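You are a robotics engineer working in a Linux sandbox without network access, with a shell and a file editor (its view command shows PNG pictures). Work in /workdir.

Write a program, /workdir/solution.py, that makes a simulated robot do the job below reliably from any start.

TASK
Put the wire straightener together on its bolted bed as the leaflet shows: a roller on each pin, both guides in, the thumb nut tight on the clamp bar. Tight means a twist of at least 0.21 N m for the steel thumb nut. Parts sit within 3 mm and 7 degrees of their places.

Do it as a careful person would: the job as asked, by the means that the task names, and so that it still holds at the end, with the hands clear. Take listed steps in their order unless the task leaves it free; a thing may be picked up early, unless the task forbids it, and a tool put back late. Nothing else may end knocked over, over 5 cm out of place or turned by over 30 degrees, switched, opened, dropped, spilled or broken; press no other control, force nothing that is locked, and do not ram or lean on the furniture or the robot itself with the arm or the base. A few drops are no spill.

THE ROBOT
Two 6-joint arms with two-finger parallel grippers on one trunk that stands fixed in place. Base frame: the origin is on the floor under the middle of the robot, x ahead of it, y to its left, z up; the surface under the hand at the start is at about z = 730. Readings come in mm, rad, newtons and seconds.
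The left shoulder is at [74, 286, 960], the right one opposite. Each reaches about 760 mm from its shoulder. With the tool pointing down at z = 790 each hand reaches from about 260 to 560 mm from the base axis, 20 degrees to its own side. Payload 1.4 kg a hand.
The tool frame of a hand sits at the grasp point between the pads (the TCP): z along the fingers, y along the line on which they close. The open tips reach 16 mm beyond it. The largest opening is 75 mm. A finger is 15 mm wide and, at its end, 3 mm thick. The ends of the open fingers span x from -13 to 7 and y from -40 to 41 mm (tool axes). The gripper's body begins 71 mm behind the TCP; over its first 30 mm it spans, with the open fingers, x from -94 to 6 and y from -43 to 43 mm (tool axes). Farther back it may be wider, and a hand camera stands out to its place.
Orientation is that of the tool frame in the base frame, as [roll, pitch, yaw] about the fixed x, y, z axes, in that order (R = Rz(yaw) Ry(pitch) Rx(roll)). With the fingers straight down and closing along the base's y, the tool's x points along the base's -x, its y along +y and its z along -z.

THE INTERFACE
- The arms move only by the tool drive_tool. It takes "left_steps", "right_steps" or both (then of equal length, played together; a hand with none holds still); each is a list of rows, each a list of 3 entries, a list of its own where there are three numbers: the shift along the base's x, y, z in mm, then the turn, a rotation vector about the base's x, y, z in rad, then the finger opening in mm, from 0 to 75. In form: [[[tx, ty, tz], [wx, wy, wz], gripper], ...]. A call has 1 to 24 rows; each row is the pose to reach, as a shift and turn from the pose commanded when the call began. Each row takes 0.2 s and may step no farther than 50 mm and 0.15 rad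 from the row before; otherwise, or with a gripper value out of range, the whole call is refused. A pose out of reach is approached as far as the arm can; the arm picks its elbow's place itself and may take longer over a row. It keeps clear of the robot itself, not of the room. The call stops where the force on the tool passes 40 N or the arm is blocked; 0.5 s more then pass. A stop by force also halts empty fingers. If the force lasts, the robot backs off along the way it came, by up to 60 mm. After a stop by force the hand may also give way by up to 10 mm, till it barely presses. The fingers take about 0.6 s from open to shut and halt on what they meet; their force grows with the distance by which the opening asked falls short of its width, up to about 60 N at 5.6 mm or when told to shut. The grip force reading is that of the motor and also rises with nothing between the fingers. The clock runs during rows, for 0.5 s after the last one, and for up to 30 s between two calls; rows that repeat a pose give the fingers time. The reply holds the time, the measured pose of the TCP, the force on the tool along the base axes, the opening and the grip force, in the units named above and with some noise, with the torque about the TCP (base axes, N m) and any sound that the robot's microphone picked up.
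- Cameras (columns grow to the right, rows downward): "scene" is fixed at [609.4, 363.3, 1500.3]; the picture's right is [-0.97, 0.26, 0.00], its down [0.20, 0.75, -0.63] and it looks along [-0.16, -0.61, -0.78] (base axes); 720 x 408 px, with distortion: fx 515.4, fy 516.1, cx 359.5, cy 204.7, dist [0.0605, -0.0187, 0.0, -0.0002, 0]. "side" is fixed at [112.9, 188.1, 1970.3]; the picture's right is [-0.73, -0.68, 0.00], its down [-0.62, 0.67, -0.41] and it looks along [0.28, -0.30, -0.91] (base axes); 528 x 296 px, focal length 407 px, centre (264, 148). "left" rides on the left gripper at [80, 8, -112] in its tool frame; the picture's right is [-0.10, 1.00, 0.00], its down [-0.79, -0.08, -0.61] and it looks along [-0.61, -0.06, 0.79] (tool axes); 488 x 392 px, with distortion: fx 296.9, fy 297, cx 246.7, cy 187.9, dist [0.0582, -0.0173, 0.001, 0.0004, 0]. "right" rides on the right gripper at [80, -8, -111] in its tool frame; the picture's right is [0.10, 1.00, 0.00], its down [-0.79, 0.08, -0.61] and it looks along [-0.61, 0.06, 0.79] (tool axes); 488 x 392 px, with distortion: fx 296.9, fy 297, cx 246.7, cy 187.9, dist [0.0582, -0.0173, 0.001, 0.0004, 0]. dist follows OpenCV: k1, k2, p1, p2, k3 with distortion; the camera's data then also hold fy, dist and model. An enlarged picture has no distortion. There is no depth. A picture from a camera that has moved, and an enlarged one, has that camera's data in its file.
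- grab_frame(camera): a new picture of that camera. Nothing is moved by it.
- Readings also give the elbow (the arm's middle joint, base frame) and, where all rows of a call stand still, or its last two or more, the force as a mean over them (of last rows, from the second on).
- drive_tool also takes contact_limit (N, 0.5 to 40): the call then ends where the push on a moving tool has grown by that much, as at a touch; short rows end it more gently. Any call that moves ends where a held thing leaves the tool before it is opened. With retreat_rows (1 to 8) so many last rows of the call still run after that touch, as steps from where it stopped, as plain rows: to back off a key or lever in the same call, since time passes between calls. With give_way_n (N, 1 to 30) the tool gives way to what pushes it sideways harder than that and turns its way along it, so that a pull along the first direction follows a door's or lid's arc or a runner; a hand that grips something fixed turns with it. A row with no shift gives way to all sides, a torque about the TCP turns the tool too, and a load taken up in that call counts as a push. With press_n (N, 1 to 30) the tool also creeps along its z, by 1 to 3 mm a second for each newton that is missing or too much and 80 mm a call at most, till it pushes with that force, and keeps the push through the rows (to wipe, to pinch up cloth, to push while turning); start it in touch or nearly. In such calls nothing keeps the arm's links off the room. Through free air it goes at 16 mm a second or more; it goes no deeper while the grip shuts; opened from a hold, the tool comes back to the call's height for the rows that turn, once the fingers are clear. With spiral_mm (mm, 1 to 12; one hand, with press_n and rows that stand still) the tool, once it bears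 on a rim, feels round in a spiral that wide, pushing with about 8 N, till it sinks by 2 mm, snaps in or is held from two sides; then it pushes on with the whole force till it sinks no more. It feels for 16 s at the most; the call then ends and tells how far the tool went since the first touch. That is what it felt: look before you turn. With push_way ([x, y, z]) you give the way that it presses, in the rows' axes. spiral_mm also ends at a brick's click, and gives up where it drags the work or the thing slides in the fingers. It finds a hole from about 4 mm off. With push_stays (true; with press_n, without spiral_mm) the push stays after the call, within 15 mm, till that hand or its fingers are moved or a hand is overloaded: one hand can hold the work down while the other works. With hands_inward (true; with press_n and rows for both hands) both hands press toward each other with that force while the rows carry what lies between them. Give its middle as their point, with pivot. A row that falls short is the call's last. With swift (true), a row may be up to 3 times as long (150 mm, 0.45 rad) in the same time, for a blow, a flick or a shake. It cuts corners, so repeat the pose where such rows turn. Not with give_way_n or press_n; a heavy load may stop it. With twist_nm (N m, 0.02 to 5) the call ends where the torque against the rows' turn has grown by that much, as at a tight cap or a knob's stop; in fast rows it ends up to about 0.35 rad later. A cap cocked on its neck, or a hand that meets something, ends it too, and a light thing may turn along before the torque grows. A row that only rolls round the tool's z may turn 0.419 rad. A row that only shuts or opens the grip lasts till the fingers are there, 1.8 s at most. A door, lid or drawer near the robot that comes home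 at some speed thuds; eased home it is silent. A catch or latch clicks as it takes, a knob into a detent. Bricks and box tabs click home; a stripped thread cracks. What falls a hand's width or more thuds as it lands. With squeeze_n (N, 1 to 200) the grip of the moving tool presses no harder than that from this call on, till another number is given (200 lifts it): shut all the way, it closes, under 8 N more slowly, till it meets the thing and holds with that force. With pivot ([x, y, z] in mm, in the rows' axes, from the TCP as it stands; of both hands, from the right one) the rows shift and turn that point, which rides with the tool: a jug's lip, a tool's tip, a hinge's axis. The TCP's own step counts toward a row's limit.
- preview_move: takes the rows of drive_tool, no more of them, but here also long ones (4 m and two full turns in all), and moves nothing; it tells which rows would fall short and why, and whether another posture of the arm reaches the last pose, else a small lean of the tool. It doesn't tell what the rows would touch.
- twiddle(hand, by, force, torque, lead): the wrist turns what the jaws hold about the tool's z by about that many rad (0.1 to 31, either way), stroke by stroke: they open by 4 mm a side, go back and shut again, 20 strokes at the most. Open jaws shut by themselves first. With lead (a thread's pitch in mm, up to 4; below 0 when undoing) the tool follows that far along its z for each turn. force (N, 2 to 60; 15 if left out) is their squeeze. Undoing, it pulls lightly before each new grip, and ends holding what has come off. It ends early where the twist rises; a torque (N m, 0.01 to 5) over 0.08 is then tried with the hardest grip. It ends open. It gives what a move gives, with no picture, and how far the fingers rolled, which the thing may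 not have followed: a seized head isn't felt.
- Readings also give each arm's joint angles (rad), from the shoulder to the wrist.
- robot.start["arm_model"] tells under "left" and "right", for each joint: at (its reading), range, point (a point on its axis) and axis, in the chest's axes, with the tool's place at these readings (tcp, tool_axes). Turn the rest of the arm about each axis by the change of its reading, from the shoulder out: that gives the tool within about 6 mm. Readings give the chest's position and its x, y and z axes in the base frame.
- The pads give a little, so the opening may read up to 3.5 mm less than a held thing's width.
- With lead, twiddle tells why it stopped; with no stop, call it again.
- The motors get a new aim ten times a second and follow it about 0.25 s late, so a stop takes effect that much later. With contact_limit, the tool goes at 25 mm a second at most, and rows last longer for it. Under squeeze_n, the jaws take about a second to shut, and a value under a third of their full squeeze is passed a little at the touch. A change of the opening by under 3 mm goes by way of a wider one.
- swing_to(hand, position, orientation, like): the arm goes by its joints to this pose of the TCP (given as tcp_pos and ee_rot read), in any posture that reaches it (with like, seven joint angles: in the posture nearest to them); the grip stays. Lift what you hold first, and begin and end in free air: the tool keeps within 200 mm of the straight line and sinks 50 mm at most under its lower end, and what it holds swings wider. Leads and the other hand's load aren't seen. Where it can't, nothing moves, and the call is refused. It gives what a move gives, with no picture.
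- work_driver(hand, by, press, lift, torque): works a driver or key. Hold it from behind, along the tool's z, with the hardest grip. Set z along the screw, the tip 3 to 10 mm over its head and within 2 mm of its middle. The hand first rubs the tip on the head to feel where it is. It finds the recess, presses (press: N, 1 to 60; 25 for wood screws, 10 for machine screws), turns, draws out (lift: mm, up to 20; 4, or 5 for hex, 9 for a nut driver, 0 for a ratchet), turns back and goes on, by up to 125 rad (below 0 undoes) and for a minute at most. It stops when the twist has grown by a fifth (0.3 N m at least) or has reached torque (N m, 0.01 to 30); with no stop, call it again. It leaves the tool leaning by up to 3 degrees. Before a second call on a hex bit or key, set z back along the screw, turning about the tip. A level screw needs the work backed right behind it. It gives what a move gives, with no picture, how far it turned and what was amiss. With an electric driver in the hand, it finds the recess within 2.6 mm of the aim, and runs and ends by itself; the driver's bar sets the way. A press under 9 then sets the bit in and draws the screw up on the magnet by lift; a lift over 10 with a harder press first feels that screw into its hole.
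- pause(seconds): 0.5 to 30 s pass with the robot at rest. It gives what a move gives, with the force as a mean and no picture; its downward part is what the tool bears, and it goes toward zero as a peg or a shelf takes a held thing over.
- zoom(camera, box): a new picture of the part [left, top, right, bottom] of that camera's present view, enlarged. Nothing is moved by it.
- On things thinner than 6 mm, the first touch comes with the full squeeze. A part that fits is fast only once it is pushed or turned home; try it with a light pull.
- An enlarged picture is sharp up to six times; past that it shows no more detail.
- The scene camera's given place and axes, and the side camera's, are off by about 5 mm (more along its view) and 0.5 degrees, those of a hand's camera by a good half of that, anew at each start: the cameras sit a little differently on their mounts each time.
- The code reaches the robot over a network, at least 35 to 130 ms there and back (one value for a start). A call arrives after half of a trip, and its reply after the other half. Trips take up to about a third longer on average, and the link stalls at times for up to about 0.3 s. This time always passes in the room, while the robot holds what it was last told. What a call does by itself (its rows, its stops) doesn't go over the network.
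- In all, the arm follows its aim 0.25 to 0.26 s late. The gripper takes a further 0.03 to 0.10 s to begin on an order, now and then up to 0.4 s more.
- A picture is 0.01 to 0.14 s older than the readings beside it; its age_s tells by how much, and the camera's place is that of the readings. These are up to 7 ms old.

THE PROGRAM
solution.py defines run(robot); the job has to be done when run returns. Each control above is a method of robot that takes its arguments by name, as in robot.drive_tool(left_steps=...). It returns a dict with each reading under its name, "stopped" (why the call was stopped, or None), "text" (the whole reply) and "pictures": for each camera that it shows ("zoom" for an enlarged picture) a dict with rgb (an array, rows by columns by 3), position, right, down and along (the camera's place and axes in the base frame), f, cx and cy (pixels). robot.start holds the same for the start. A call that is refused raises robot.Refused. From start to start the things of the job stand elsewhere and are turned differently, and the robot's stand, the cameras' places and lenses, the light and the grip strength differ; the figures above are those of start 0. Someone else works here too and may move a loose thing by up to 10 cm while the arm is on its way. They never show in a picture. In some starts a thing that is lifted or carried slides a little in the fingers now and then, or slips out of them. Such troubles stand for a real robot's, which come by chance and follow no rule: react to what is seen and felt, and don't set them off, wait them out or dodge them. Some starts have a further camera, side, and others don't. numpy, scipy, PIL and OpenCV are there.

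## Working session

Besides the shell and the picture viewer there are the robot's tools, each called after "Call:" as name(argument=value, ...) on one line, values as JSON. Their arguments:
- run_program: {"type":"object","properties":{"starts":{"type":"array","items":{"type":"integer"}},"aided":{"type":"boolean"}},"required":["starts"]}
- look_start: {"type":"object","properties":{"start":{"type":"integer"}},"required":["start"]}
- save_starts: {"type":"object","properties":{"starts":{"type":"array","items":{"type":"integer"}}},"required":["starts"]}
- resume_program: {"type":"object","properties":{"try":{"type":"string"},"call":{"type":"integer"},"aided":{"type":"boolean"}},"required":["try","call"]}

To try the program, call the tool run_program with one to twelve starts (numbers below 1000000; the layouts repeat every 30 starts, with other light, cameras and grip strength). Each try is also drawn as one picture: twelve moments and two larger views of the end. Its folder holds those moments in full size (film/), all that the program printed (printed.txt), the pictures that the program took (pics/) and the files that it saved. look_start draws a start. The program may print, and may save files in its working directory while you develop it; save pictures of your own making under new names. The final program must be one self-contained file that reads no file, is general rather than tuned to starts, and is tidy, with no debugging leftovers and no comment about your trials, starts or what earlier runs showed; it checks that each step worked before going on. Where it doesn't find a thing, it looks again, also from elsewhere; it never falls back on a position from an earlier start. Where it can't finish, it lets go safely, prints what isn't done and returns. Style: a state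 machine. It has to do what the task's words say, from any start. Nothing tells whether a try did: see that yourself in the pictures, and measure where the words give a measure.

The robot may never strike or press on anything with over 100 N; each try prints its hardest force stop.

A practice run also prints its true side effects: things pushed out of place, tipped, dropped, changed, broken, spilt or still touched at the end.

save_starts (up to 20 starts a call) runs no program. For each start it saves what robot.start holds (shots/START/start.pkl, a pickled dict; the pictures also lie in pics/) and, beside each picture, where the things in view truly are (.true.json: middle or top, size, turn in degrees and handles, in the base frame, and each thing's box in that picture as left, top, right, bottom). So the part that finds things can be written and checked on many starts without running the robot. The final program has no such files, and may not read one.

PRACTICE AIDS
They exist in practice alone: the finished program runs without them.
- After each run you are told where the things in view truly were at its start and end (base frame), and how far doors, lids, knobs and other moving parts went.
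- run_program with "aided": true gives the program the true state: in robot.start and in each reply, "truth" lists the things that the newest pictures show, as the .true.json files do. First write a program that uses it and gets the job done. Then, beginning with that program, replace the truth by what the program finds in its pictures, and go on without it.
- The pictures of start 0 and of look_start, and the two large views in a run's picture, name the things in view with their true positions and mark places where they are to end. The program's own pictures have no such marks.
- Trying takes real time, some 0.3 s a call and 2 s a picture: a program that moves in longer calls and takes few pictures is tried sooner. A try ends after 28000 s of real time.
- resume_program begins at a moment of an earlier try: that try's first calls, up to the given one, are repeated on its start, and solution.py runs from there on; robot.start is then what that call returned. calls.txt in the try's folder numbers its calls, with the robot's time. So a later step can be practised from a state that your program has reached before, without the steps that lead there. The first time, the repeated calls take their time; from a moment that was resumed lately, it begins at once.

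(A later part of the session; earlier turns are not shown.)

```bash
cd /workdir && cat src/p1*.py src/p2*.py
```

```text
"""Puts the wire straightener together on its bolted bed.

All places are kept in the bed's frame: origin under the middle of the plate, x toward the
stud, y to the left, z up from the table; lengths are in mm and angles in rad. The scene camera
finds the bed and the parts. Each arm is calibrated against the bed with its own camera, which
then guides every grasp and every fit. A state machine works through the leaflet's steps.
"""
import collections
import copy
import enum
import itertools
from dataclasses import dataclass, field

import cv2
import numpy as np
from scipy.ndimage import maximum_filter
from scipy.optimize import least_squares
from scipy.spatial import ConvexHull
from scipy.spatial.transform import Rotation

DEG = np.pi / 180
X, Y, Z = np.eye(3)
inv, norm = np.linalg.inv, np.linalg.norm


# ---------------------------------------------------------------------------- rigid motions

def pose_of(rotation=None, position=(0, 0, 0)):
    pose = np.eye(4)
    if rotation is not None:
        pose[:3, :3] = rotation
    pose[:3, 3] = position
    return pose


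def shift(*position):
    return pose_of(None, np.hstack(position))


def about(axis, angles):
    """Turns about a unit axis through the origin, one 4 x 4 matrix for each angle."""
    angles = np.asarray(angles, float)[..., None, None]
    cross = np.zeros((4, 4))
    cross[:3, :3] = np.cross(np.eye(3), axis)
    return np.eye(4) + np.sin(angles) * cross + (1 - np.cos(angles)) * (cross @ cross)


def apply(pose, points):
    return np.asarray(points, float) @ pose[:3, :3].T + pose[:3, 3]


def motion(twist, pivot=(0, 0, 0)):
    """The motion that shifts the pivot by twist[:3] and turns about it by twist[3:]."""
    rotation = Rotation.from_rotvec(twist[3:]).as_matrix()
    return pose_of(rotation, pivot - rotation @ pivot + twist[:3])


def twist_of(move, pivot=(0, 0, 0)):
    return np.r_[apply(move, pivot) - pivot, Rotation.from_matrix(move[:3, :3]).as_rotvec()]


def between(start, end):
    """Shift and rotation vector that take one pose to another."""
    return twist_of(end @ inv(start), start[:3, 3])


def yaw_of(pose):
    return np.arctan2(pose[1, 0], pose[0, 0])


def wrap(angle, period=2 * np.pi):
    return (angle + period / 2) % period - period / 2


def ramp(values, low, high):
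    return np.clip((values - low) / (high - low), 0, 1)


def spread(xy, z, tilt, yaw):
    """How far a pose may be off, as six standard deviations (angles given in degrees)."""
    return np.array([xy, xy, z, tilt * DEG, tilt * DEG, yaw * DEG])


# ---------------------------------------------------------------------------- shapes

class Solid:
    """A convex body, by its corners and its face planes."""

    def __init__(self, corners, planes=None):
        self.corners = np.asarray(corners, float)
        if planes is None:
            planes = np.unique(ConvexHull(self.corners).equations.round(5), axis=0)
        self.planes = planes

    def moved(self, pose):
        return Solid(apply(pose, self.corners), self.planes @ inv(pose))

    def distance(self, points):
        return (points @ self.planes[:, :3].T + self.planes[:, 3]).max(-1)

    def skin(self, step):
        """Points about one step apart all over the surface."""
        found = []
        for triangle in self.corners[ConvexHull(self.corners).simplices]:
            n = int(np.ceil(norm(triangle - triangle[[1, 2, 0]], axis=1).max() / step * 2))
            shares = [(i, j, n - i - j) for i in range(n + 1) for j in range(n + 1 - i)]
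            found.append(np.array(shares) / n @ triangle)
        kept = list(self.corners)
        for point in np.vstack(found):
            if norm(np.array(kept) - point, axis=1).min() > step * 0.85:
                kept.append(point)
        return np.array(kept)


def cuboid(xs, ys, zs):
    return Solid(list(itertools.product(xs, ys, zs)))


def polygon(radius, sides, x=0, y=0):
    angles = (np.arange(sides) + 0.5) * 2 * np.pi / sides
    return np.c_[x + radius * np.cos(angles), y + radius * np.sin(angles)]


def prism(outline, zs):
    return Solid([(x, y, z) for x, y in outline for z in zs])


def hidden(eye, points, solids, slack=0.12):
    """Which of the points lie behind or inside one of the solids, seen from the eye."""
    if not solids or not len(points):
        return np.zeros(len(points), bool)
    planes = np.vstack([solid.planes for solid in solids])
    starts = np.cumsum([0] + [len(solid.planes) for solid in solids[:-1]])
    here = points @ planes[:, :3].T + planes[:, 3] + slack
    change = planes[:, :3] @ eye + planes[:, 3] + slack - here
    crossing = -here / np.where(abs(change) < 1e-9, 1e-9, change)
    enter = np.maximum.reduceat(np.where(change <= -1e-9, crossing, 0), starts, axis=1)
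    leave = np.minimum.reduceat(np.where(change > -1e-9, crossing, 1), starts, axis=1)
    return (leave > np.maximum(enter, 0)).any(1)


class Shape:
    """The edges and the solids of a rigid thing, in its own frame."""

    def __init__(self, step):
        self.step = step
        self.samples = np.empty((0, 6))     # point and tangent
        self.rounds = []                    # cylinders, whose outline depends on the eye
        self.solids = []

    def sampled(self, start, end):
        start, way = np.array(start, float), np.subtract(end, start)
        n = max(2, round(norm(way) / self.step))
        shares = (np.arange(n)[:, None] + 0.5) / n
        return np.c_[start + shares * way, np.tile(way / norm(way), (n, 1))]

    def line(self, *corners):
        for start, end in zip(corners, corners[1:]):
            self.samples = np.vstack([self.samples, self.sampled(start, end)])

    def loop(self, outline, z):
        self.line(*[(x, y, z) for x, y in [*outline, outline[0]]])

    def ring(self, x, y, z, radius, pose=np.eye(4), density=1.5):
        ways = polygon(1, round(density * 2 * np.pi * radius / self.step))
        points = np.c_[(x, y) + radius * ways, np.full(len(ways), z)]
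        tangents = np.c_[-ways[:, 1], ways[:, 0], np.zeros(len(ways))]
        rows = np.c_[apply(pose, points), tangents @ pose[:3, :3].T]
        self.samples = np.vstack([self.samples, rows])

    def prism(self, outline, low, high):
        self.loop(outline, low)
        self.loop(outline, high)
        for x, y in outline:
            self.line((x, y, low), (x, y, high))
        self.solids.append(prism(outline, (low, high)))

    def box(self, xs, ys, zs):
        self.prism([(xs[0], ys[0]), (xs[1], ys[0]), (xs[1], ys[1]), (xs[0], ys[1])], *zs)

    def cylinder(self, x, y, low, high, radius, chamfer=0.0):
        self.rounds.append((x, y, low + chamfer, high - chamfer, radius))
        levels = [(low, radius - chamfer), (low + chamfer, radius),
                  (high - chamfer, radius), (high, radius - chamfer)]
        for z, r in sorted(set(levels)):
            self.ring(x, y, z, r, density=1)
        self.solids.append(Solid([(*p, z) for z, r in levels for p in polygon(r, 24, x, y)]))

    def edges(self, eye):
        """The edge samples that the thing itself does not hide from the eye."""
        rows = [self.samples]
        for x, y, low, high, radius in self.rounds:
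            toward = np.arctan2(eye[1] - y, eye[0] - x)
            half = np.arccos(radius / max(radius, np.hypot(eye[0] - x, eye[1] - y)))
            for angle in (toward - half, toward + half):
                foot = (x + radius * np.cos(angle), y + radius * np.sin(angle))
                rows.append(self.sampled((*foot, low), (*foot, high)))
        rows = np.vstack(rows)
        return rows[~hidden(eye, rows[:, :3], self.solids)]

    def placed(self, pose):
        return [solid.moved(pose) for solid in self.solids]


# ---------------------------------------------------------------------------- the things

TABLE_HEIGHT = 730
PLATE_TOP, END_GUIDE_TOP, RAIL_TOP, STUD_TOP, PIN_TOP = 10, 17.55, 26, 52, 52
RAIL_HOLES = [(-36.5, y) for y in (0, -52, 52)]
BLOCK_HOLES = [(x, -10) for x in (-26, 26)]
SOCKETS = [(-21.5, y) for y in (-99, 99)]
STUD = (38, 0)
GUIDE_HOLE = 5                          # how far above its middle the wire passes through a guide
RACK_HOLES = [(0, y) for y in (-76, -38, 0, 38, 76)]


def bed_shape():
    bed, foot = Shape(2), PLATE_TOP + 0.2
    corners = np.array([(-1, -1), (1, -1), (1, 1), (-1, 1)])
    bed.loop(corners * (64.5, 114.6), 9.45)
    bed.loop(corners * (64.9, 114.8), 0.9)
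    bed.solids.append(prism(corners * (64.5, 114.6), (0.9, 9.45)))
    bed.box((-56, -20), (-78, 78), (foot, RAIL_TOP))
    bed.box((25.7, 63.7), (-15.2, 15.2), (foot, 25.4))
    for x, y in RAIL_HOLES:
        bed.ring(x, y, RAIL_TOP, 5.1, density=2)
    for side in (-1, 1):
        bed.box((55.2, 63.7), (11.7 * side, 15.3 * side), (25.4, 32.6))
        bed.box((-17.8, 24.7), (45.75 * side, 51.2 * side), (foot, END_GUIDE_TOP))
        for x in (-52, 49.9):
            bed.prism(polygon(7, 6)[:, ::-1] + (x, 100 * side), foot, 13.6)
    for x, y in SOCKETS:
        bed.prism((x, y) + corners * (11.1, 8.1), foot, 25.7)
        bed.loop((x, y) + corners * (8.33, 5.32), 25.7)
    bed.cylinder(*STUD, 22, STUD_TOP, 3.82, 0.8)
    return bed


def slab_shape(size, holes, radius, step):
    slab = Shape(step)
    half = np.array(size) / 2
    slab.box(*np.c_[-half, half])
    for (x, y), z in itertools.product(holes, (-half[2], half[2])):
        slab.ring(x, y, z, radius, density=2)
    return slab


def guide_shape():
    guide = slab_shape((9.7, 15.7, 35.7), [], 0, 0.8)
    for x in (-4.85, 4.85):
        guide.ring(0, 0, 0, 2.2, shift(x, 0, GUIDE_HOLE) @ about(Y, np.pi / 2))
    return guide


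def nut_shape():
    nut = Shape(1)
    nut.cylinder(0, 0, -2.5, 7.5, 14.65)
    nut.cylinder(0, 0, -7.5, -2.5, 7.7)
    for z in (-7.5, 7.5):
        nut.ring(0, 0, z, 4.25)
    return nut


def roller_shape():
    roller = Shape(1)
    roller.cylinder(0, 0, -7, 7, 16, 0.85)
    roller.rounds = [(0, 0, -6.15, -2.15, 16), (0, 0, 2.15, 6.15, 16)]      # parted by the groove
    for side in (-1, 1):
        roller.ring(0, 0, 2.15 * side, 16, density=1)
        roller.ring(0, 0, 7 * side, 5.25)
    return roller


def pin_shape():
    pin = Shape(0.7)
    pin.cylinder(0, 0, -21, 21, 5, 1.2)
    return pin


def rack_shape():
    rack = Shape(3)
    rack.box((-24, 24), (-100, 100), (-13, -1))
    rack.box((-18, 18), (-98, 98), (-1, 13))
    return rack


def reel_shape():
    reel = Shape(2)
    reel.cylinder(0, 0, -10, 10, 25)
    return reel


@dataclass(eq=False)
class Kind:
    """A kind of thing. Its frame lies in its middle, with z up when it stands."""
    name: str
    count: int
    shape: Shape
    size: tuple
    colour: str
    turns: int = 1              # how many turns about z leave it the same; 0 for a round thing
    bite: float = 0             # how far below its top the fingertips grip it
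    falls: tuple = ()           # the turns that take it from standing to its other ways to rest

    @property
    def rests(self):
        """The poses in which it can rest on the table at the origin, the standing one first."""
        return [shift(0, 0, abs(turn[2, :3]) @ self.size / 2) @ turn for turn in (np.eye(4), *self.falls)]

    @property
    def corners(self):
        return np.vstack([solid.corners for solid in self.shape.solids])


ON_SIDE, ON_HEAD = about(X, 90 * DEG), about(X, 180 * DEG)
ON_FACE = ON_SIDE @ about(Z, 90 * DEG)
BED = bed_shape()
BLOCK = Kind("slide block", 1, slab_shape((90, 44, 16), BLOCK_HOLES, 5.3, 1.5),
             (90, 44, 16), "yellow", 1, 5.5)
BAR = Kind("clamp bar", 1, slab_shape((21.7, 49.7, 11.7), [(0, 0)], 4.6, 1),
           (22, 50, 12), "red", 2, 8.5, (ON_FACE,))
NUT = Kind("thumb nut", 1, nut_shape(), (30, 30, 15), "grey", 0, 10, (ON_SIDE, ON_HEAD))
PIN = Kind("pin", 5, pin_shape(), (10, 10, 42), "grey", 0, 14, (ON_SIDE,))
ROLLER = Kind("roller", 5, roller_shape(), (32, 32, 14), "black", 0, 10.5, (ON_SIDE,))
GUIDE = Kind("guide", 2, guide_shape(), (10, 16, 36), "yellow", 2, 14, (ON_SIDE, ON_FACE))
RACK = Kind("pin rack", 1, rack_shape(), (48, 200, 26), "yellow", 2)
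REEL = Kind("reel", 2, reel_shape(), (50, 50, 20), "bright", 0)
PARTS = [BLOCK, BAR, NUT, ROLLER, GUIDE, PIN]


@dataclass(eq=False)
class Thing:
    kind: Kind
    pose: np.ndarray
    score: float = 1.0
    seen_from: np.ndarray = None
    top_unknown: bool = False   # a fallen guide's ends look alike but for its hole

    @property
    def at(self):
        return self.pose[:3, 3]

    @property
    def corners(self):
        return apply(self.pose, self.kind.corners)

    def solids(self):
        return self.kind.shape.placed(self.pose)


# The hand, in its tool frame. A finger is given by levels along z: its back edge (x), and how
# far its inner and its outer face lie from the plane in which the two fingers meet.
FINGER_FRONT = 6.9
FINGER_LEVELS = [(17.2, -4.4, 0, 1.63), (-12.45, -27.6, 0.24, 7.1), (-30, -44.8, 1.85, 14.4),
                 (-50, -92, 3, 24.5), (-71, -94, 3, 24.5)]
FINGER = [Solid([(x, y, z) for z, back, *ys in pair for x in (FINGER_FRONT, back) for y in ys])
          for pair in zip(FINGER_LEVELS, FINGER_LEVELS[1:])]
HAND_BODY = [cuboid((-94, 12), (-50, 50), (-90, -68)),
             prism(polygon(32, 8, -44, 0), (-200, -90))]
CAMERA_BODY = [cuboid((-14, 86), (-13, 13), (-128, -114)),
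               cuboid((-12, 12), (-20, 20), (-22, 2)).moved(shift(80, 0, -112) @ about(Y, -0.66))]


def hand_solids(opening):
    fingers = [Solid(solid.corners * (1, side, 1) + (0, side * opening / 2, 0))
               for solid in FINGER for side in (-1, 1)]
    return fingers + HAND_BODY


def finger_outline(opening):
    """The edges of the fingers that stand out against what lies beyond them."""
    outline = Shape(1)
    for side in (-1, 1):
        half = side * opening / 2
        front = [(FINGER_FRONT, half + side * outer, z) for z, _, _, outer in FINGER_LEVELS[:3]]
        back = [(x, half + side * inner, z) for z, x, inner, _ in FINGER_LEVELS[:3]]
        outline.line(*front)
        outline.line(*back)
        outline.line(front[0], back[0])
    return outline
```

```bash
cd /workdir && cat src/p3*.py src/p4*.py
```

```text
# ---------------------------------------------------------------------------- pictures

class View:
    """A picture with its camera's pose, and the solids that may stand in its way."""

    def __init__(self, picture):
        self.rgb = picture["rgb"]
        self.size = np.array(self.rgb.shape[1::-1])
        self.focal = np.array([picture["f"], picture.get("fy", picture["f"])])
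        self.centre = np.array([picture["cx"], picture["cy"]])
        self.lens = picture.get("dist", (0, 0))[:2]
        axes = np.transpose([picture[name] for name in ("right", "down", "along")])
        self.read_pose = pose_of(Rotation.from_matrix(axes).as_matrix(), picture["position"])
        self.pose = self.read_pose
        self.screens = []
        self.table = np.ones(3)
        self.fresh = 1.0                # how much each pixel may show a thing that has moved
        self.soft = softened(self.rgb)

    def excerpt(self, point, radius, scale):
        """The part of the picture round a point, at no more than so many pixels to the mm."""
        part = copy.copy(self)
        factor = min(1, scale / self.scale(point))
        half = int(radius * self.scale(point) * factor) + 4
        corner = self.project(point) * factor - half
        smooth = cv2.GaussianBlur(self.rgb, (0, 0), max(0.1, 0.45 / factor - 0.3))
        part.rgb = cv2.warpAffine(smooth, np.c_[np.eye(2) * factor, -corner], (2 * half, 2 * half),
                                  borderMode=cv2.BORDER_REPLICATE)
        part.size, part.soft = np.array([2 * half, 2 * half]), softened(part.rgb)
        part.focal, part.centre = self.focal * factor, self.centre * factor - corner
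        return part

    def seen_from(self, frame):
        """The same view, with its places given in another frame."""
        other = copy.copy(self)
        other.pose = inv(frame) @ self.pose
        other.screens = [solid.moved(inv(frame)) for solid in self.screens]
        return other

    def behind(self, solids):
        """The same view, with more solids standing in its way."""
        other = copy.copy(self)
        other.screens = self.screens + solids
        return other

    @property
    def eye(self):
        return self.pose[:3, 3]

    def bulge(self, flat):
        square = np.minimum((flat ** 2).sum(-1, keepdims=True), 2)
        return 1 + square * (self.lens[0] + square * self.lens[1])

    def project(self, points):
        local = apply(inv(self.pose), points)
        flat = local[..., :2] / np.maximum(local[..., 2:], 1)
        return self.centre + self.focal * flat * self.bulge(flat)

    def ground(self, pixels, height=0):
        """Where the rays of these pixels come down to a height."""
        bent = (np.asarray(pixels) - self.centre) / self.focal
        flat = bent / self.bulge(bent / self.bulge(bent))
        rays = flat @ self.pose[:3, :2].T + self.pose[:3, 2]
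        return self.eye + rays * (height - self.eye[2]) / np.minimum(rays[..., 2:], -1e-3)

    def inside(self, pixels, rim=3):
        return ((pixels > rim) & (pixels < self.size - 1 - rim)).all(-1)

    def scale(self, point):
        """Pixels to the millimetre at a point."""
        return self.focal[0] / max(10, (point - self.eye) @ self.pose[:3, 2])

    def box_round(self, points, most=6):
        """The box for an enlarged picture that shows all of these points."""
        pixels = self.project(points)
        low, high = pixels.min(0), pixels.max(0)
        half = self.size / 2 * np.clip(((high - low) / self.size).max(), 1 / most, 1)
        middle = np.clip((low + high) / 2, half, self.size - half)
        return [int(round(value)) for value in (*(middle - half), *(middle + half))]

    def silhouette(self, corners):
        """A mask of the pixels that a body with these corners covers."""
        hull = cv2.convexHull(self.project(corners).astype("i4"))
        return cv2.fillConvexPoly(np.zeros(self.rgb.shape[:2], "f4"), hull, 1)

    def change_since(self, earlier):
        """How much, from 0 to 1, each pixel differs from an earlier picture of the same view."""
        return ramp(norm(self.soft - earlier.soft, axis=2), 0.02, 0.12)

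    def outline(self, shape, pose, most=500):
        """A shape's visible edge points, their pixels and normals, and the share that shows."""
        rows = shape.edges(apply(inv(pose), self.eye))
        rows = rows[::max(1, len(rows) // most)]
        points = apply(pose, rows[:, :3])
        pixels = self.project(points)
        ways = self.project(points + 0.1 * rows[:, 3:] @ pose[:3, :3].T) - pixels
        normals = np.c_[-ways[:, 1], ways[:, 0]] / (norm(ways, axis=1, keepdims=True) + 1e-9)
        seen = self.inside(pixels)
        seen[seen] = ~hidden(self.eye, points[seen], self.screens)
        return points[seen], pixels[seen], normals[seen], seen.mean()

    def edges_near(self, pixels, normals, reach):
        """Offsets along each normal at which the picture changes most, and how clearly."""
        offsets = np.arange(-reach - 1, reach + 1.01, 0.5)
        across = pixels[:, None] + offsets[:, None] * normals[:, None]
        along = np.c_[-normals[:, 1], normals[:, 0]][:, None]
        lines = [sample(self.soft, across + step * along, cv2.INTER_CUBIC) for step in (-1.5, 0, 1.5)]
        profile = sum(lines) / 3
        change = norm(profile[:, 2:] - profile[:, :-2], axis=2) / np.sqrt(3)
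        askew = norm(lines[2] - lines[0], axis=2)[:, 2:-2] / np.sqrt(3) / 3
        before, here, after = change[:, :-2], change[:, 1:-1], change[:, 2:]
        fine = np.clip((before - after) / np.minimum(before - 2 * here + after, -1e-9), -1, 1)
        peak = np.where((here >= before) & (here > after), here, 0) ** 2
        clarity = peak / (peak + 0.012 ** 2) / (1 + (askew / (0.35 * here + 1e-6)) ** 4)
        return offsets[2:-2] + fine / 4, clarity

    def edge_maps(self, blur):
        """For eight directions, how much more the picture changes that way than the others."""
        dx, dy = (cv2.Sobel(self.soft, -1, *order) for order in ((1, 0), (0, 1)))
        maps = np.array([np.minimum(norm(dx * np.cos(a) + dy * np.sin(a), axis=2), 0.35)
                         for a in np.arange(8) * np.pi / 8], "f4")
        return np.array([cv2.GaussianBlur(m, (0, 0), blur) for m in maps - maps.mean(0)])


def softened(rgb):
    return cv2.GaussianBlur(np.sqrt(rgb.astype("f4") / 255), (0, 0), 0.8)


def sample(image, pixels, how=cv2.INTER_LINEAR):
    pixels = np.asarray(pixels, "f4")
    return cv2.remap(image, pixels[..., 0], pixels[..., 1], how, borderMode=cv2.BORDER_REPLICATE)


@dataclass
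class Fit:
    pose: np.ndarray
    support: float = 0.0        # the share of the visible edges that the picture bears out
    shown: float = 0.0          # the share of the edges that are in sight
    doubt: np.ndarray = field(default_factory=lambda: np.full(6, np.inf))
    evidence: float = 0.0       # how much distinct outline is borne out, less what is not


def fit(view, shape, guess, doubt, widths=(3, 2, 1.4, 1, 0.7), start=None, pivot=None):
    """Draws a shape's edges onto those of the picture. The pose is held to the guess as firmly
    as the doubt (about the pivot) asks, and the search narrows through the widths (pixels)."""
    pose = guess if start is None else start
    anchor = guess[:3, 3] if pivot is None else pivot
    result = Fit(pose)
    for width in widths:
        points, pixels, normals, shown = view.outline(shape, pose)
        if len(points) < 12:
            return Fit(pose)
        offsets, clarity = view.edges_near(pixels, normals, np.ceil(3 * width))
        pivot = apply(pose @ inv(guess), anchor)
        local = apply(inv(view.pose), points)
        pull = np.c_[normals, -(normals * local[:, :2]).sum(1) / local[:, 2]]
        pull = (pull * view.focal[0] / local[:, 2:]) @ view.pose[:3, :3].T
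        slopes = np.c_[pull, np.cross(points - pivot, pull)]
        strayed, step = twist_of(pose @ inv(guess), anchor), np.zeros(6)
        for _ in range(4):
            misses = (slopes @ step)[:, None] - offsets
            shares = clarity * np.exp(-0.5 * (misses / width) ** 2)
            total = shares.sum(1)
            trust = total / (total + 0.15)
            weights = trust * min(1, 80 / len(points)) / max(0.7, width / 2) ** 2
            miss = (shares * misses).sum(1) / (total + 1e-9)
            stiffness = slopes.T @ (slopes * weights[:, None]) + np.diag(doubt ** -2.0)
            step -= np.linalg.solve(stiffness,
                                    slopes.T @ (weights * miss) + (strayed + step) / doubt ** 2)
        pose = motion(step, pivot) @ pose
        cells = np.unique(pixels // (2.5 * view.scale(pivot)) @ (1, 1e4), return_inverse=True)[1]
        evidence = ((trust - 0.35) / np.bincount(cells)[cells]).sum()
        result = Fit(pose, trust.mean(), shown, np.sqrt(np.diag(inv(stiffness))), evidence)
    return result


def likeliest(fits):
    """The first fit, which is the expected one, unless another explains clearly more."""
    best = max(fits, key=lambda found: found.evidence)
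    return best if best.evidence > 1.25 * fits[0].evidence + 1 else fits[0]


def slide_scores(view, maps, shape, pose, reach):
    """How well a shape's edges match when the picture of it slides by up to reach pixels."""
    _, pixels, normals, _ = view.outline(shape, pose, 200)
    sectors = np.round(np.arctan2(normals[:, 1], normals[:, 0]) / np.pi * 8).astype(int) % 8
    scores = np.zeros((2 * reach + 1, 2 * reach + 1), "f4")
    for (u, v), sector in zip(pixels.round().astype(int), sectors):
        scores += maps[sector, v:v + 2 * reach + 1, u:u + 2 * reach + 1]
    return scores / max(20, len(pixels))


def best_slides(view, maps, shape, poses, reach, count):
    """The best few distinct matches, as (score, pose, slide in pixels), among sliding poses."""
    maps = np.pad(maps, ((0, 0), (reach, reach), (reach, reach)))
    found = []
    for pose in poses:
        scores = slide_scores(view, maps, shape, pose, reach)
        rows, columns = np.nonzero(scores == maximum_filter(scores, 9))
        for i in np.argsort(-scores[rows, columns])[:count]:
            found.append((scores[rows[i], columns[i]], pose, np.array([columns[i], rows[i]]) - reach))
    kept = []
    for score, pose, slide in sorted(found, key=lambda match: -match[0]):
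        if len(kept) < count and not any(
                norm(slide - near) < 4 and norm(between(pose, like)[3:]) < 14 * DEG
                for _, like, near in kept):
            kept.append((score, pose, slide))
    return kept


def find_camera(view, doubt, wide=False):
    """Corrects the view's pose by the edges of the bed, if they bear it out; gives the fit."""
    starts = [np.eye(4)]
    if wide:
        sight = -view.eye
        poses = [motion(np.r_[sight * farther, sight / norm(sight) * roll * DEG])
                 for roll in range(-6, 7, 2) for farther in (-0.04, 0, 0.04)]
        for _, pose, slide in best_slides(view, view.edge_maps(2), BED, poses, 55, 2):
            starts.append(shift(view.pose[:3, :2] @ slide / view.scale(np.zeros(3))) @ pose)
    blur = max(3.0, view.scale(np.zeros(3)) * min(doubt[0], 1.2))
    widths = [*np.geomspace(blur, 2, 3), 1.4, 1, 0.7]
    best = max((fit(view, BED, np.eye(4), doubt, widths, start, view.eye) for start in starts),
               key=lambda found: found.support)
    if best.support > 0.5:
        view.pose = inv(best.pose) @ view.pose
    return best


# ---------------------------------------------------------------------------- finding things

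WORK_AREA = ((-330, 250), (-470, 400))


def grid(xs, ys, step, height=0):
    """Points of a level grid, with x along the first index."""
    x, y = np.meshgrid(np.arange(*xs, step), np.arange(*ys, step), indexing="ij")
    return np.stack([x, y, np.full(x.shape, height)], -1).astype(float)


def likeness(colour, rgb, table):
    """How much, from 0 to 1, pixels look like a colour, taking the table for a middle grey."""
    red, green, blue = np.moveaxis(np.log((rgb + 6.0) / (table + 6.0)), -1, 0)
    light, warmth = (red + green + blue) / 3, red - blue
    tint = np.hypot(red - green, green - blue)
    if colour == "table":
        return ramp(tint, 0.16, 0.08) * ramp(light, -0.85, -0.65)
    if colour == "green":
        return ramp(green - (red + blue) / 2, 0.08, 0.16) * ramp(green - red, 0.05, 0.15)
    if colour == "black":
        return ramp(light, -0.2, -0.7) * ramp(tint, 0.5, 0.3)
    if colour == "grey":
        return ramp(tint, 0.45, 0.25) * ramp(light, -1.1, -0.7)
    if colour == "red":
        return ramp(red - green, 0.25, 0.45) * ramp(red - 2 * green + blue, 0.05, 0.3)
    if colour == "yellow":
        glare = 1 + ramp(rgb[..., 0], 240, 255)
        return ramp(warmth * glare, 0.12, 0.3) * ramp((green - blue) * glare, 0.08, 0.2)
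    return ramp(tint, 0.12, 0.25)


def find_bed(view):
    """The bed's pose in the frame that the view's pose is given in, by its colour and edges."""
    step = 4
    points = grid((100, 900), (-600, 600), step, TABLE_HEIGHT + 14)
    pixels = view.project(points)
    colours, seen = sample(view.rgb, pixels), view.inside(pixels)
    near = seen & (norm(points[..., :2] - (450, 0), axis=-1) < 300)
    green = (likeness("green", colours, np.median(colours[near], 0)) * seen).astype("f4")
    cells, best = grid((-160, 161), (-160, 161), step), (-np.inf,)
    for yaw in np.arange(0, 180, 4) * DEG:
        beyond = (abs(apply(about(Z, -yaw), cells)[..., :2]) - (65, 115)).max(-1)
        match = cv2.filter2D(green, -1, (beyond < 0) - 1.5 * ((beyond > 8) & (beyond < 22)))
        if match.max() > best[0]:
            best = match.max(), points[np.unravel_index(match.argmax(), match.shape)], yaw
    _, centre, yaw = best
    poses = [shift(centre[:2], TABLE_HEIGHT) @ about(Z, yaw + (half + nudge) * DEG)
             for half in (0, 180) for nudge in (-4, -2, 0, 2, 4)]
    fits = [fit(view, BED, slid(view, pose, slide), spread(10, 6, 0.5, 3), (2, 1.4, 1, 0.7))
            for _, pose, slide in best_slides(view, view.edge_maps(1), BED, poses, 12, 4)]
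    return max(fits, key=lambda found: found.support)


def slid(view, pose, slide):
    """The pose, moved over the table so that its picture slides by so many pixels."""
    centre = pose[:3, 3]
    return shift(view.ground(view.project(centre) + slide, centre[2]) - centre) @ pose


def tile_boxes(view, points):
    """Overlapping boxes for enlarged pictures that together show these points in detail."""
    pixels = view.project(points)
    pixels = pixels[view.inside(pixels)]
    size = view.size / np.clip(1.3 / view.scale(np.zeros(3)), 2, 4)
    low, high = pixels.min(0), np.maximum(pixels.max(0) - size, pixels.min(0))
    overlap = 60 * view.scale(np.zeros(3))
    counts = np.ceil((high - low) / (size - overlap)).astype(int) + 1
    corners = itertools.product(*[np.linspace(*ends) for ends in zip(low, high, counts)])
    corners = [np.minimum(corner, view.size - size) for corner in corners]
    return [[int(value) for value in (*corner, *(corner + size))] for corner in corners
            if (abs(pixels - corner - size / 2) < size / 2 - overlap / 3).all(1).any()]


def table_colour(view, things=()):
    """The colour of the bare table in a picture."""
    pixels = grid((4, view.size[0] - 4), (4, view.size[1] - 4), 12)[..., :2].reshape(-1, 2)
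    points = view.ground(pixels)
    bare = (abs(points[:, :2] - (-70, -40)) < (235, 350)).all(1)
    solids = [BED.solids[0], *view.screens, *[s for thing in things for s in thing.solids()]]
    bare[bare] = ~hidden(view.eye, points[bare] + 0.5 * Z, solids)
    colours = sample(cv2.blur(view.rgb, (3, 3)), pixels[None, bare | (bare.sum() < 20)])[0]
    colours = colours.astype(float)
    hues = np.log(colours[:, [0, 2]] + 6) - np.log(colours[:, 1:2] + 6)
    plain = norm(hues, axis=1) < 0.35
    common = np.median(hues[plain | ~plain.any()], 0)
    apart = norm(hues - common, axis=1)
    return np.median(colours[apart <= np.quantile(apart, 0.4)], 0)


def colours_of(view, kind, pose):
    """Colours that a picture has inside a thing's outline, and just outside it."""
    corners = view.project(apply(pose, kind.corners))
    hull = cv2.convexHull(corners.astype("f4"))[:, 0]
    rim = np.vstack([hull + share * (np.roll(hull, 1, 0) - hull) for share in (0, 0.33, 0.67)])
    middle = view.project(pose[:3, 3])
    outward = (rim - middle) / norm(rim - middle, axis=1, keepdims=True)
    for pixels in (np.vstack([middle + part * (rim - middle) for part in (0.4, 0.6, 0.8)]),
                   rim + outward * (2 + 4 * view.scale(pose[:3, 3]))):
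        seen = view.inside(pixels) & ~hidden(view.eye, view.ground(pixels, pose[2, 3]), view.screens)
        yield sample(view.rgb, pixels[None])[0, seen] if seen.any() else view.table[None]


def colour_match(view, kind, pose):
    """How well a thing's colour fills its outline, less how much it spills beyond it."""
    inside, outside = colours_of(view, kind, pose)
    glare = 0.7 * ramp(inside.min(1), 235, 250)
    within = np.maximum(likeness(kind.colour, inside, view.table), glare).mean()
    beyond = likeness(kind.colour, outside, view.table).mean()
    if kind.colour == "grey":
        return within
    return min(1, within * (2 if kind.colour == "black" else 1)) - 0.6 * beyond


def rated(view, kind, found):
    """A fit as a thing, scored by its edges and its colour."""
    score = found.support * ramp(colour_match(view, kind, found.pose), -0.2, 0.7)
    return Thing(kind, found.pose, score * ramp(found.shown, 0.2, 0.7), view.eye)


def locate(view, kind, poses, radius, doubt, tries=4):
    """The best match for a thing within a radius of any of these poses, which share a place."""
    centre, extent = poses[0][:3, 3], norm(kind.size) / 2
    coarse = view.excerpt(centre, extent + radius, min(1.5, 32 / extent))
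    reach = int(radius * coarse.scale(centre)) + 2
    blur = max(2, 1.5 * view.scale(centre) / coarse.scale(centre))
    widths = (*np.geomspace(blur, 1.4, 3), 1, 0.7)
    matches = best_slides(coarse, coarse.edge_maps(1.2), kind.shape, poses, reach, tries)
    found = [rated(view, kind, fit(view, kind.shape, slid(coarse, pose, slide), doubt, widths))
             for _, pose, slide in matches]
    return max(found, key=lambda thing: thing.score)


def roller_or_nut(view, thing):
    """Tells the two discs apart, by their bores and by how dark their sides are."""
    roller, nut = (fit(view, kind.shape, thing.pose, spread(5, 1, 0.2, 5)) for kind in (ROLLER, NUT))
    within, _ = colours_of(view, ROLLER, roller.pose)
    light = np.quantile(np.log((within + 6.0) / (view.table + 6.0)).mean(1), 0.15)
    if (roller.support - nut.support + 0.06) / 0.04 - (light + 1.05) / 0.3 > 0:
        return rated(view, ROLLER, roller)
    return rated(view, NUT, nut)


def any_yaw(kind, rest, place):
    """The poses of a thing that rests on a place in one way, however it is turned there."""
    turns = kind.turns if abs(rest[2, 2]) > 0.999 else 1
    return shift(place) @ about(Z, np.arange(0, 360 / turns, 6) * DEG if turns else [0]) @ rest


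def upright(pose):
    return pose[2, 2] > 0.9


def on_bed(points):
    return (abs(points[..., :2]) < (62, 112)).all(-1)


def hole_lead(view, pose):
    """How much more a guide's near face shows its hole at this pose than end for end."""
    face = np.sign(apply(inv(pose), view.eye)[0]) * GUIDE.size[0] / 2

    def colour(z):
        spots = np.c_[np.full(8, face), polygon(1, 8, 0, z)]
        return sample(view.soft, view.project(apply(pose, spots))[None])[0].mean(0)

    plain = np.median([colour(z) for z in (-12, 0, 12)], 0)
    return norm(colour(GUIDE_HOLE) - plain) - norm(colour(-GUIDE_HOLE) - plain)


def likely_places(view, kind, known):
    """Places, best first, where a picture has an unknown patch of this kind's size and colour."""
    step = 2
    points = grid(*WORK_AREA, step, kind.size[2] / 2)
    pixels = view.project(points)
    seen = view.inside(pixels)
    image = (likeness(kind.colour, view.rgb, view.table) * view.fresh).astype("f4")
    if kind.colour == "grey":
        slope = np.hypot(*[cv2.Sobel(view.soft.mean(2), -1, *way) for way in ((1, 0), (0, 1))])
        image *= ramp(slope, 0.04, 0.2)
    for thing in known:
        if thing.kind.colour == kind.colour:
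            image *= 1 - view.silhouette(thing.corners)
    patch = sample(image, pixels) * seen
    width = np.sqrt(kind.size[0] * kind.size[1]) / 2.5 / step
    patch = cv2.GaussianBlur(patch, (0, 0), width) - cv2.GaussianBlur(patch, (0, 0), 2.2 * width)
    peaks = (patch == maximum_filter(patch, int(3 * width))) & (patch > 0.04) & seen
    return points[peaks][np.argsort(-patch[peaks])]


def toward(eye, point, height):
    """Where the ray from an eye through a point comes to a height."""
    return eye + (point - eye) * (height - eye[2]) / (point[2] - eye[2])


def footings(eye, point, half, solids, margin):
    """The spots on the table and on top of solids where a thing with this half height could
    rest and be seen toward a point, the highest first."""
    spots = {0: toward(eye, point, half) - half * Z}
    for solid in solids:
        top = solid.corners[:, 2].max()
        spot = toward(eye, point, top + half) - half * Z
        if top < 45 and solid.distance(spot - Z) < margin:
            spots[round(top / 2)] = spot
    return [spots[level] for level in sorted(spots, reverse=True)]


def sunk(thing, solids):
    """Whether the upper half of a thing would lie within one of the solids."""
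    points = (thing.at + thing.corners) / 2
    points[:, 2] = np.maximum(points[:, 2], thing.at[2])
    return any(solid.distance(points).min() < -1.5 for solid in solids)


def detect(view, kind, known, room, fallen):
    """What seems to be of this kind in a picture, besides the known things. One that may have
    fallen is looked for in every way to rest, and on other things too."""
    solids = BED.solids + [solid for thing in known for solid in thing.solids()]
    view = view.behind(solids)
    places = likely_places(view, kind, known)
    places = places[room.on_table(places)]
    if fallen:
        guesses = [(rest, spot) for place in places[:kind.count + 3] for rest in kind.rests
                   for spot in footings(view.eye, place, rest[2, 3], solids, 3)]
    else:
        guesses = [(kind.rests[0], place * (1, 1, 0)) for place in places[~on_bed(places)][:kind.count + 3]]
    found = [locate(view, kind, any_yaw(kind, rest, spot), 8 + max(kind.size) / 4,
                    spread(5, 3, 8, 15) if spot[2] > 1 else spread(5, 0.7, 0.2, 15)) for rest, spot in guesses]
    if kind in (ROLLER, NUT) and not fallen:
        found = [roller_or_nut(view, thing) for thing in found]
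    return [thing for thing in found if room.on_table(thing.at) and not (fallen and sunk(thing, solids))]


def in_both(views, kind, poses, doubt):
    """The match for a thing near these poses that two views bear out best."""
    found = []
    for first, second in (views, views[::-1]):
        one = locate(first, kind, poses, 16, doubt)
        two = locate(second, kind, [one.pose], 2 * doubt[2] + 3, doubt)
        for _ in range(3 if doubt[2] > 1 else 0):
            one = locate(first, kind, [two.pose], 2 * doubt[2], doubt, 2)
            two = locate(second, kind, [one.pose], 2 * doubt[2], doubt, 2)
        agreement = ramp(norm(one.at - two.at), 9, 4.5)
        found.append(Thing(kind, two.pose, np.sqrt(one.score * two.score) * agreement))
    return max(found, key=lambda thing: thing.score)


def closer_look(views, kind, lead, solids):
    """How a thing of this kind may lie where a lead was seen, by two views from near by: level
    on the table or on something else, or failing that, leaning on something."""
    guesses = [(rest, spot) for rest in kind.rests
               for spot in footings(lead.seen_from, lead.at, rest[2, 3], solids, 12)]
    found = [in_both(views, kind, any_yaw(kind, *guess), spread(5, 0.5, 0.1, 15)) for guess in guesses]
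    if max(thing.score for thing in found) < 0.55:
        for rest, spot in [guess for guess in guesses if guess[1][2] > 1]:
            middle = toward(lead.seen_from, lead.at, rest[2, 3] + 0.7 * spot[2])
            poses = np.vstack([any_yaw(kind, about(X, lean * DEG) @ pose_of(rest[:3, :3]), middle)
                               for lean in (15, 35)])
            found.append(in_both(views, kind, poses, spread(5, 4, 10, 15)))
            found[-1].score -= 0.06
    return [thing for thing in found if not sunk(thing, solids)]


def overlap(one, other):
    """Whether two things would take up the same space. A pin may stand in the other's hole."""
    pairs = ((one, other), (other, one))
    if any(a.kind is PIN and upright(a.pose) and b.kind in (RACK, BLOCK, ROLLER) for a, b in pairs):
        return False
    return any((solid.distance(np.vstack([b.at, 0.3 * b.at + 0.7 * b.corners])) < 0).any()
               for a, b in pairs for solid in a.solids())


def sift(found, known, least=0.45, spare=0):
    """The best of the finds, as many as are missing of each kind and none within another."""
    kept = list(known)
    for thing in sorted(found, key=lambda thing: -thing.score):
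        enough = sum(other.kind is thing.kind for other in kept) >= thing.kind.count + spare
        if thing.score > least and not enough and not any(overlap(thing, other) for other in kept):
            kept.append(thing)
    return kept[len(known):]


def table_edges(view):
    """The x of the table's near edge and the y of its right edge, where the wall stands."""
    step = 3
    points = grid((-450, 120), (-600, 200), step)
    pixels = view.project(points)
    bare = (likeness("table", sample(view.rgb, pixels), view.table) - 0.45) * view.inside(pixels)
    xs, ys = points[:, 0, 0], points[0, :, 1]
    near = xs[np.cumsum(bare[::-1, ys > -330].mean(1))[::-1].argmax()]
    right = ys[np.cumsum(bare[xs > -230, ::-1].mean(0))[::-1].argmax()]
    return min(near, -150), min(right, -250)
```

```bash
cd /workdir && cat src/p5*.py
```

```text
# ---------------------------------------------------------------------------- the arms

FLIP = np.diag([-1.0, 1, -1, 1])        # the tool pointing down, its camera toward -x
REST = shift(200, 0, 35) @ FLIP         # where a hand waits, seen from its shoulder
SHOULDERS = {"left": (60, 300, 960), "right": (60, -300, 960)}
UPPER_ARM, FOREARM, WRIST, FLANGE = 264, (245, 60), 74, (44, 166.3)
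LINKS = [(shift(0, 0, 0), Z), (shift(20, 0, 0), Y),
         (shift(0, 0, UPPER_ARM) @ about(Y, -np.pi / 2), Y),
         (shift(FOREARM[0], 0, FOREARM[1]) @ about(Y, -np.pi / 2), Y),
         (shift(0, 0, -WRIST), X), (shift(0, 0, 0), -Z)]
JOINT_RANGES = np.array([(-2.5, 2.5), (-1.53, 2.05), (0.3, 3.0), (-1.51, 1.51), (-1.51, 1.51),
                         (-2.05, 2.05)])
LONGEST_SPAN = 514                      # from the shoulder to the wrist
YAW_PLAY = 0.13 * DEG                   # the first joint's backlash, which no reading shows
FRICTION = np.array([0.08, 0.2, 0.18, 0.5, 0.38, 0.4]) * DEG   # how far each joint trails its aim


class Setback(Exception):
    """A step did not work out."""


def joint_frames(joints):
    """The frames of the six joints and of the tool, seen from the shoulder."""
    frames = [np.eye(4)]
    for (link, axis), angle in zip(LINKS, np.moveaxis(joints, -1, 0)):
        frames.append(frames[-1] @ link @ about(axis, angle))
    return frames[1:] + [frames[-1] @ shift(-FLANGE[0], 0, -FLANGE[1]) @ FLIP]


def forward(joints):
    return joint_frames(joints)[-1]


def backward(tools):
    """Joint angles for tool poses seen from the shoulder, and the span that each takes."""
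    wrist = (tools @ (-FLANGE[0], 0, -FLANGE[1], 1))[..., :3]
    yaw = np.arctan2(wrist[..., 1], wrist[..., 0])
    way = (about(Z, -yaw) @ tools)[..., :3, 2]
    pitch, side = np.arctan2(way[..., 0], -way[..., 2]), np.arcsin(np.clip(way[..., 1], -1, 1))
    rest = about(X, -side) @ about(Y, pitch) @ about(Z, -yaw) @ tools @ FLIP
    out = np.hypot(wrist[..., 0], wrist[..., 1]) - 20 - WRIST * np.sin(pitch)
    up = wrist[..., 2] + WRIST * np.cos(pitch)
    span, forearm = np.hypot(out, up), np.hypot(*FOREARM)
    bend = np.arccos(np.clip((span ** 2 - UPPER_ARM ** 2 - forearm ** 2) / (2 * UPPER_ARM * forearm),
                             -1, 1))
    rise = np.arctan2(up, out) + np.arctan2(forearm * np.sin(bend), UPPER_ARM + forearm * np.cos(bend))
    elbow = bend + np.arctan2(FOREARM[1], FOREARM[0])
    roll = -np.arctan2(rest[..., 1, 0], rest[..., 0, 0])
    return np.stack([yaw, np.pi / 2 - rise, elbow, np.pi / 2 + rise - elbow - pitch, side, roll],
                    -1), span


def eased(count):
    """Shares of a way for so many rows, starting and ending softly."""
    return (1 - np.cos(np.arange(1, count + 1) / count * np.pi)) / 2


def rows_needed(twist, pace, turn=0.13):
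    return max(1, int(np.ceil(1.57 * max(norm(twist[:3]) / pace, norm(twist[3:]) / turn))))


class Arm:
    """One arm: where its hand truly is, and how to get it to a pose in spite of soft joints."""

    def __init__(self, robot, side):
        self.robot, self.side = robot, side
        self.shoulder = shift(SHOULDERS[side])
        self.errors = np.zeros(18)      # joint zeros, the shoulder's place, the hand's place
        self.local = np.eye(4)          # what the last picture of the bed left unexplained
        self.sightings = []
        self.command = self.reading_in(robot.start)
        self.joints = backward(self.command)[0]
        self.slack = 0.0                # where the first joint stands in its backlash
        self.sag = np.zeros(6)          # how far each joint comes to rest short of its aim
        self.sag_doubt = 9.0            # the variance of that, over that of a single stop
        self.command_known = True
        self.opening = 75.0
        self.load = np.empty((0, 3))    # the corners of what it holds, in the tool frame
        self.rests = []                 # the poses in which it can wait, the outermost last
        self.parked = None              # the one in which it waits
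        self.other = None
        self.shunned = []               # poses in which the present step has gone wrong
        self.reply = robot.start
        self.lens = View(robot.start["pictures"][side])
        self.read_mount = inv(shift(SHOULDERS[side]) @ self.command) @ self.lens.read_pose
        self.mount = self.read_mount

    # ---- where the hand is

    def reading_in(self, reply):
        rotation = Rotation.from_euler("xyz", reply[self.side + "_ee_rot"]).as_matrix()
        return pose_of(rotation, np.subtract(reply[self.side + "_tcp_pos"], SHOULDERS[self.side]))

    def note(self, reading):
        joints = backward(reading)[0]
        self.slack = np.clip(self.slack + joints[0] - self.joints[0], -YAW_PLAY, YAW_PLAY)
        self.joints = joints

    @property
    def links(self):
        return self.joints - np.eye(6)[0] * self.slack

    @property
    def gap(self):
        """The measured opening of the fingers."""
        return self.reply[self.side + "_opening"]

    def model(self, links, errors):
        return (self.shoulder @ motion(errors[6:12]) @ forward(links + errors[:6])
                @ motion(errors[12:]))

    def tool_at(self, links):
        return self.local @ self.model(links, self.errors)

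    @property
    def tool(self):
        return self.tool_at(self.links)

    def links_for(self, tools):
        origin = self.local @ self.shoulder @ motion(self.errors[6:12])
        joints, span = backward(inv(origin) @ tools @ inv(motion(self.errors[12:])))
        return joints - self.errors[:6], span

    def within_reach(self, tool, span=LONGEST_SPAN):
        """The pose, drawn in toward the shoulder as far as it is out of reach."""
        for _ in range(3):
            inward = (self.shoulder[:3, 3] - tool[:3, 3]) * (1, 1, 0)
            tool = shift(inward / norm(inward) * max(0, self.links_for(tool)[1] - span)) @ tool
        return tool

    def learn_place(self, tool, trust):
        """Takes in that the hand is truly at this pose, and fits the arm's errors anew."""
        near = [s for s in self.sightings if norm(s[0] - self.links) < 6 * DEG]
        self.sightings = [s for s in self.sightings if not any(s is n for n in near[1:])]
        self.sightings.append((self.links, tool, trust))
        links, tools, trusts = (np.array(column) for column in zip(*self.sightings))
        doubt = np.r_[np.full(6, 3.5 * DEG), spread(14, 2, 0.1, 0.6), spread(1, 1, 0.4, 0.4)]

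        def misses(errors):
            now = self.model(links, errors)
            turns = Rotation.from_matrix(now[:, :3, :3] @ tools[:, :3, :3].transpose(0, 2, 1))
            off = np.c_[now[:, :3, 3] - tools[:, :3, 3], turns.as_rotvec()] / spread(1, 1, 0.3, 0.3)
            return np.r_[(off * trusts[:, None]).ravel(), errors / doubt]

        self.errors = least_squares(misses, self.errors, x_scale=doubt, loss="soft_l1",
                                    f_scale=2, max_nfev=8).x
        self.local = tool @ inv(self.model(self.links, self.errors))

    # ---- its camera

    def picture(self, points=None, most=3):
        """A picture from the hand's camera; an enlarged one if points to be shown are given."""
        if points is None:
            view = View(self.robot.grab_frame(camera=self.side)["pictures"][self.side])
        else:
            self.lens.pose = self.tool @ self.mount
            box = self.lens.box_round(points, most)
            view = View(self.robot.zoom(camera=self.side, box=box)["pictures"]["zoom"])
        self.note(inv(shift(SHOULDERS[self.side])) @ view.read_pose @ inv(self.read_mount))
        view.pose = self.tool @ self.mount
        return view

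    def find_fingers(self, view):
        """Measures how the camera sits on the hand, by the outline of the open fingers."""
        view = view.seen_from(view.pose @ inv(self.read_mount))
        outline = finger_outline(self.gap)
        _, _, slide = best_slides(view, view.edge_maps(1.5), outline, [np.eye(4)], 22, 1)[0]
        start = shift(view.pose[:3, :2] @ slide / view.scale(np.zeros(3)))
        found = fit(view, outline, np.eye(4), spread(4, 4, 0.3, 0.3), (3, 2, 2, 1.4, 1), start)
        if found.support > 0.6:
            self.mount = inv(found.pose) @ self.read_mount
        return found.support > 0.6

    # ---- moving

    def send(self, aims, **options):
        """Drives through poses as the motors read them."""
        rows = []
        for aim in aims:
            last = rows[-1] if rows else self.command
            step = between(last, aim)
            count = int(max(norm(step[:3]) / 48, norm(step[3:]) / 0.145)) + 1
            rows += [motion(step * (i + 1) / count, last[:3, 3]) @ last for i in range(count)]
        for first in range(0, len(rows), 24):
            twists = [between(self.command, row) for row in rows[first:first + 24]]
            steps = [[twist[:3].tolist(), twist[3:].tolist(), self.opening] for twist in twists]
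            self.reply = self.robot.drive_tool(**{self.side + "_steps": steps}, **options)
            self.note(self.reading_in(self.reply))
            if self.reply["stopped"] or "out of reach" in self.reply["text"]:
                self.command, self.command_known = forward(self.joints + self.sag), False
                if self.reply["stopped"] or norm(twists) > 1e-6:
                    raise Setback(self.reply["stopped"] or f"the {self.side} arm falls short")
                return
            self.command = rows[first:first + 24][-1]

    def follow(self, tools, rest=2, free=True):
        """Takes the hand through poses, one to a row. Each joint is aimed as far ahead as its
        friction holds it back; in free air its sag is learnt from where it stops."""
        links = np.vstack([self.links, self.links_for(np.array(tools))[0]])
        rows = np.arange(1, len(links))
        heading = links[np.minimum(rows + 1, rows[-1])] - links[np.maximum(rows - 6, 0)]
        heading = np.clip(heading / (0.08 * DEG), -1, 1)
        aims = links[1:] + self.sag + heading * FRICTION
        aims[:, 0] += heading[:, 0] * YAW_PLAY + (1 - abs(heading[:, 0])) * self.slack
        margin = 0 if self.command_known else 3 * DEG
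        aims = np.clip(aims, *(JOINT_RANGES + (margin, -margin)).T)
        self.send(forward(np.vstack([aims] + [aims[-1:]] * rest)))
        if free and not self.command_known:
            self.command, self.command_known = forward(aims[-1] + self.links - links[-1]), True
        elif free:
            self.sag_doubt += 0.2 + abs(links[-1] - links[0]).max() / (15 * DEG)
            gain = self.sag_doubt / (self.sag_doubt + 1)
            self.sag += gain * np.clip(links[-1] - self.links, -0.03, 0.03)
            self.sag_doubt *= 1 - gain

    def glide(self, goal, pace=12, rest=2, free=True):
        """Goes straight to a pose, by at most pace mm a row."""
        start = self.tool
        twist = between(start, goal)
        tools = [motion(twist * share, start[:3, 3]) @ start
                 for share in eased(rows_needed(twist, pace))]
        self.follow([self.within_reach(tool) for tool in tools], rest, free)

    def trace(self, poses, pace=2.5, turn=0.06):
        """Goes slowly from pose to pose, in touch with the work."""
        tools = []
        for start, end in zip(poses, poses[1:]):
            twist = between(start, end)
            count = int(max(norm(twist[:3]) / pace, norm(twist[3:]) / turn, 1)) + 1
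            tools += [motion(twist * (i + 1) / count, start[:3, 3]) @ start for i in range(count)]
        self.follow([self.within_reach(tool) for tool in tools], free=False)

    def clear(self, tool, room, extra=0):
        """The pose, moved up and away till the hand and its load are clear of everything."""
        points = apply(tool, np.vstack([hand_points(self.opening), self.load]))
        up = max(0, CARRY_HEIGHT + extra - points[:, 2].min())
        aside = max(0, room.wall_y + 6 + extra - points[:, 1].min())
        ahead = max(0, 6 + extra - room.stand.distance(points + up * Z).min())
        return self.within_reach(shift(room.base[:3, 0] * ahead + (0, aside, up)) @ tool, LONGEST_SPAN - 7)

    def travel(self, goal, room, extra=0):
        """Swings over everything on the table to the nearest clear pose to a goal."""
        self.local, self.parked = np.eye(4), None
        ends = np.array([self.clear(self.tool, room), self.clear(goal, room, extra)])
        way = np.linspace(*self.links_for(ends)[0], 14)[1:-1]
        bulge = 14 * min(1, norm(between(*ends)[:3]) / 150)
        way = [self.clear(self.tool_at(links), room, extra + bulge * min(i + 1, 12 - i, 3) / 3)
               for i, links in enumerate(way)]
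        path = [self.tool, ends[0], *way, ends[1]]
        twists = [between(*pair) for pair in zip(path, path[1:])]
        rows = np.cumsum([0] + [max(norm(t[:3]) / 42, norm(t[3:]) / 0.135, 1e-6) for t in twists])
        places = np.interp(eased(int(1.57 * rows[-1]) + 2) * rows[-1], rows, np.arange(len(path)))
        legs = np.minimum(places.astype(int), len(twists) - 1)
        self.follow([motion(twists[leg] * (place - leg), path[leg][:3, 3]) @ path[leg]
                     for leg, place in zip(legs, places)])

    def sparing_yaw(self, goal, point):
        """The goal, leant about a point so that the first joint need not turn by a hair."""
        change = self.links_for(goal)[0][0] - self.links[0]
        if abs(change) > 0.3 * DEG:
            return goal
        wrist = apply(goal, (-FLANGE[0], 0, -FLANGE[1]))
        outward = (wrist - self.shoulder[:3, 3]) * (1, 1, 0)
        return motion(np.r_[0, 0, 0, outward * change / (wrist - point)[2]], point) @ goal

    def settle(self, goal, point, tolerance, pace=12, tries=3):
        """Goes to a pose and corrects until a point that rides with the hand is in its place."""
        for _ in range(tries):
            aim = self.sparing_yaw(goal, point)
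            self.glide(aim, pace)
            if norm(twist_of(self.tool @ inv(aim), point)[:3] * (1, 1, 0.6)) < tolerance:
                break

    def set_fingers(self, opening, **options):
        self.opening = float(np.clip(opening, 0, 75))
        self.sag_doubt += 1
        self.send([self.command] * 2, **options)
```

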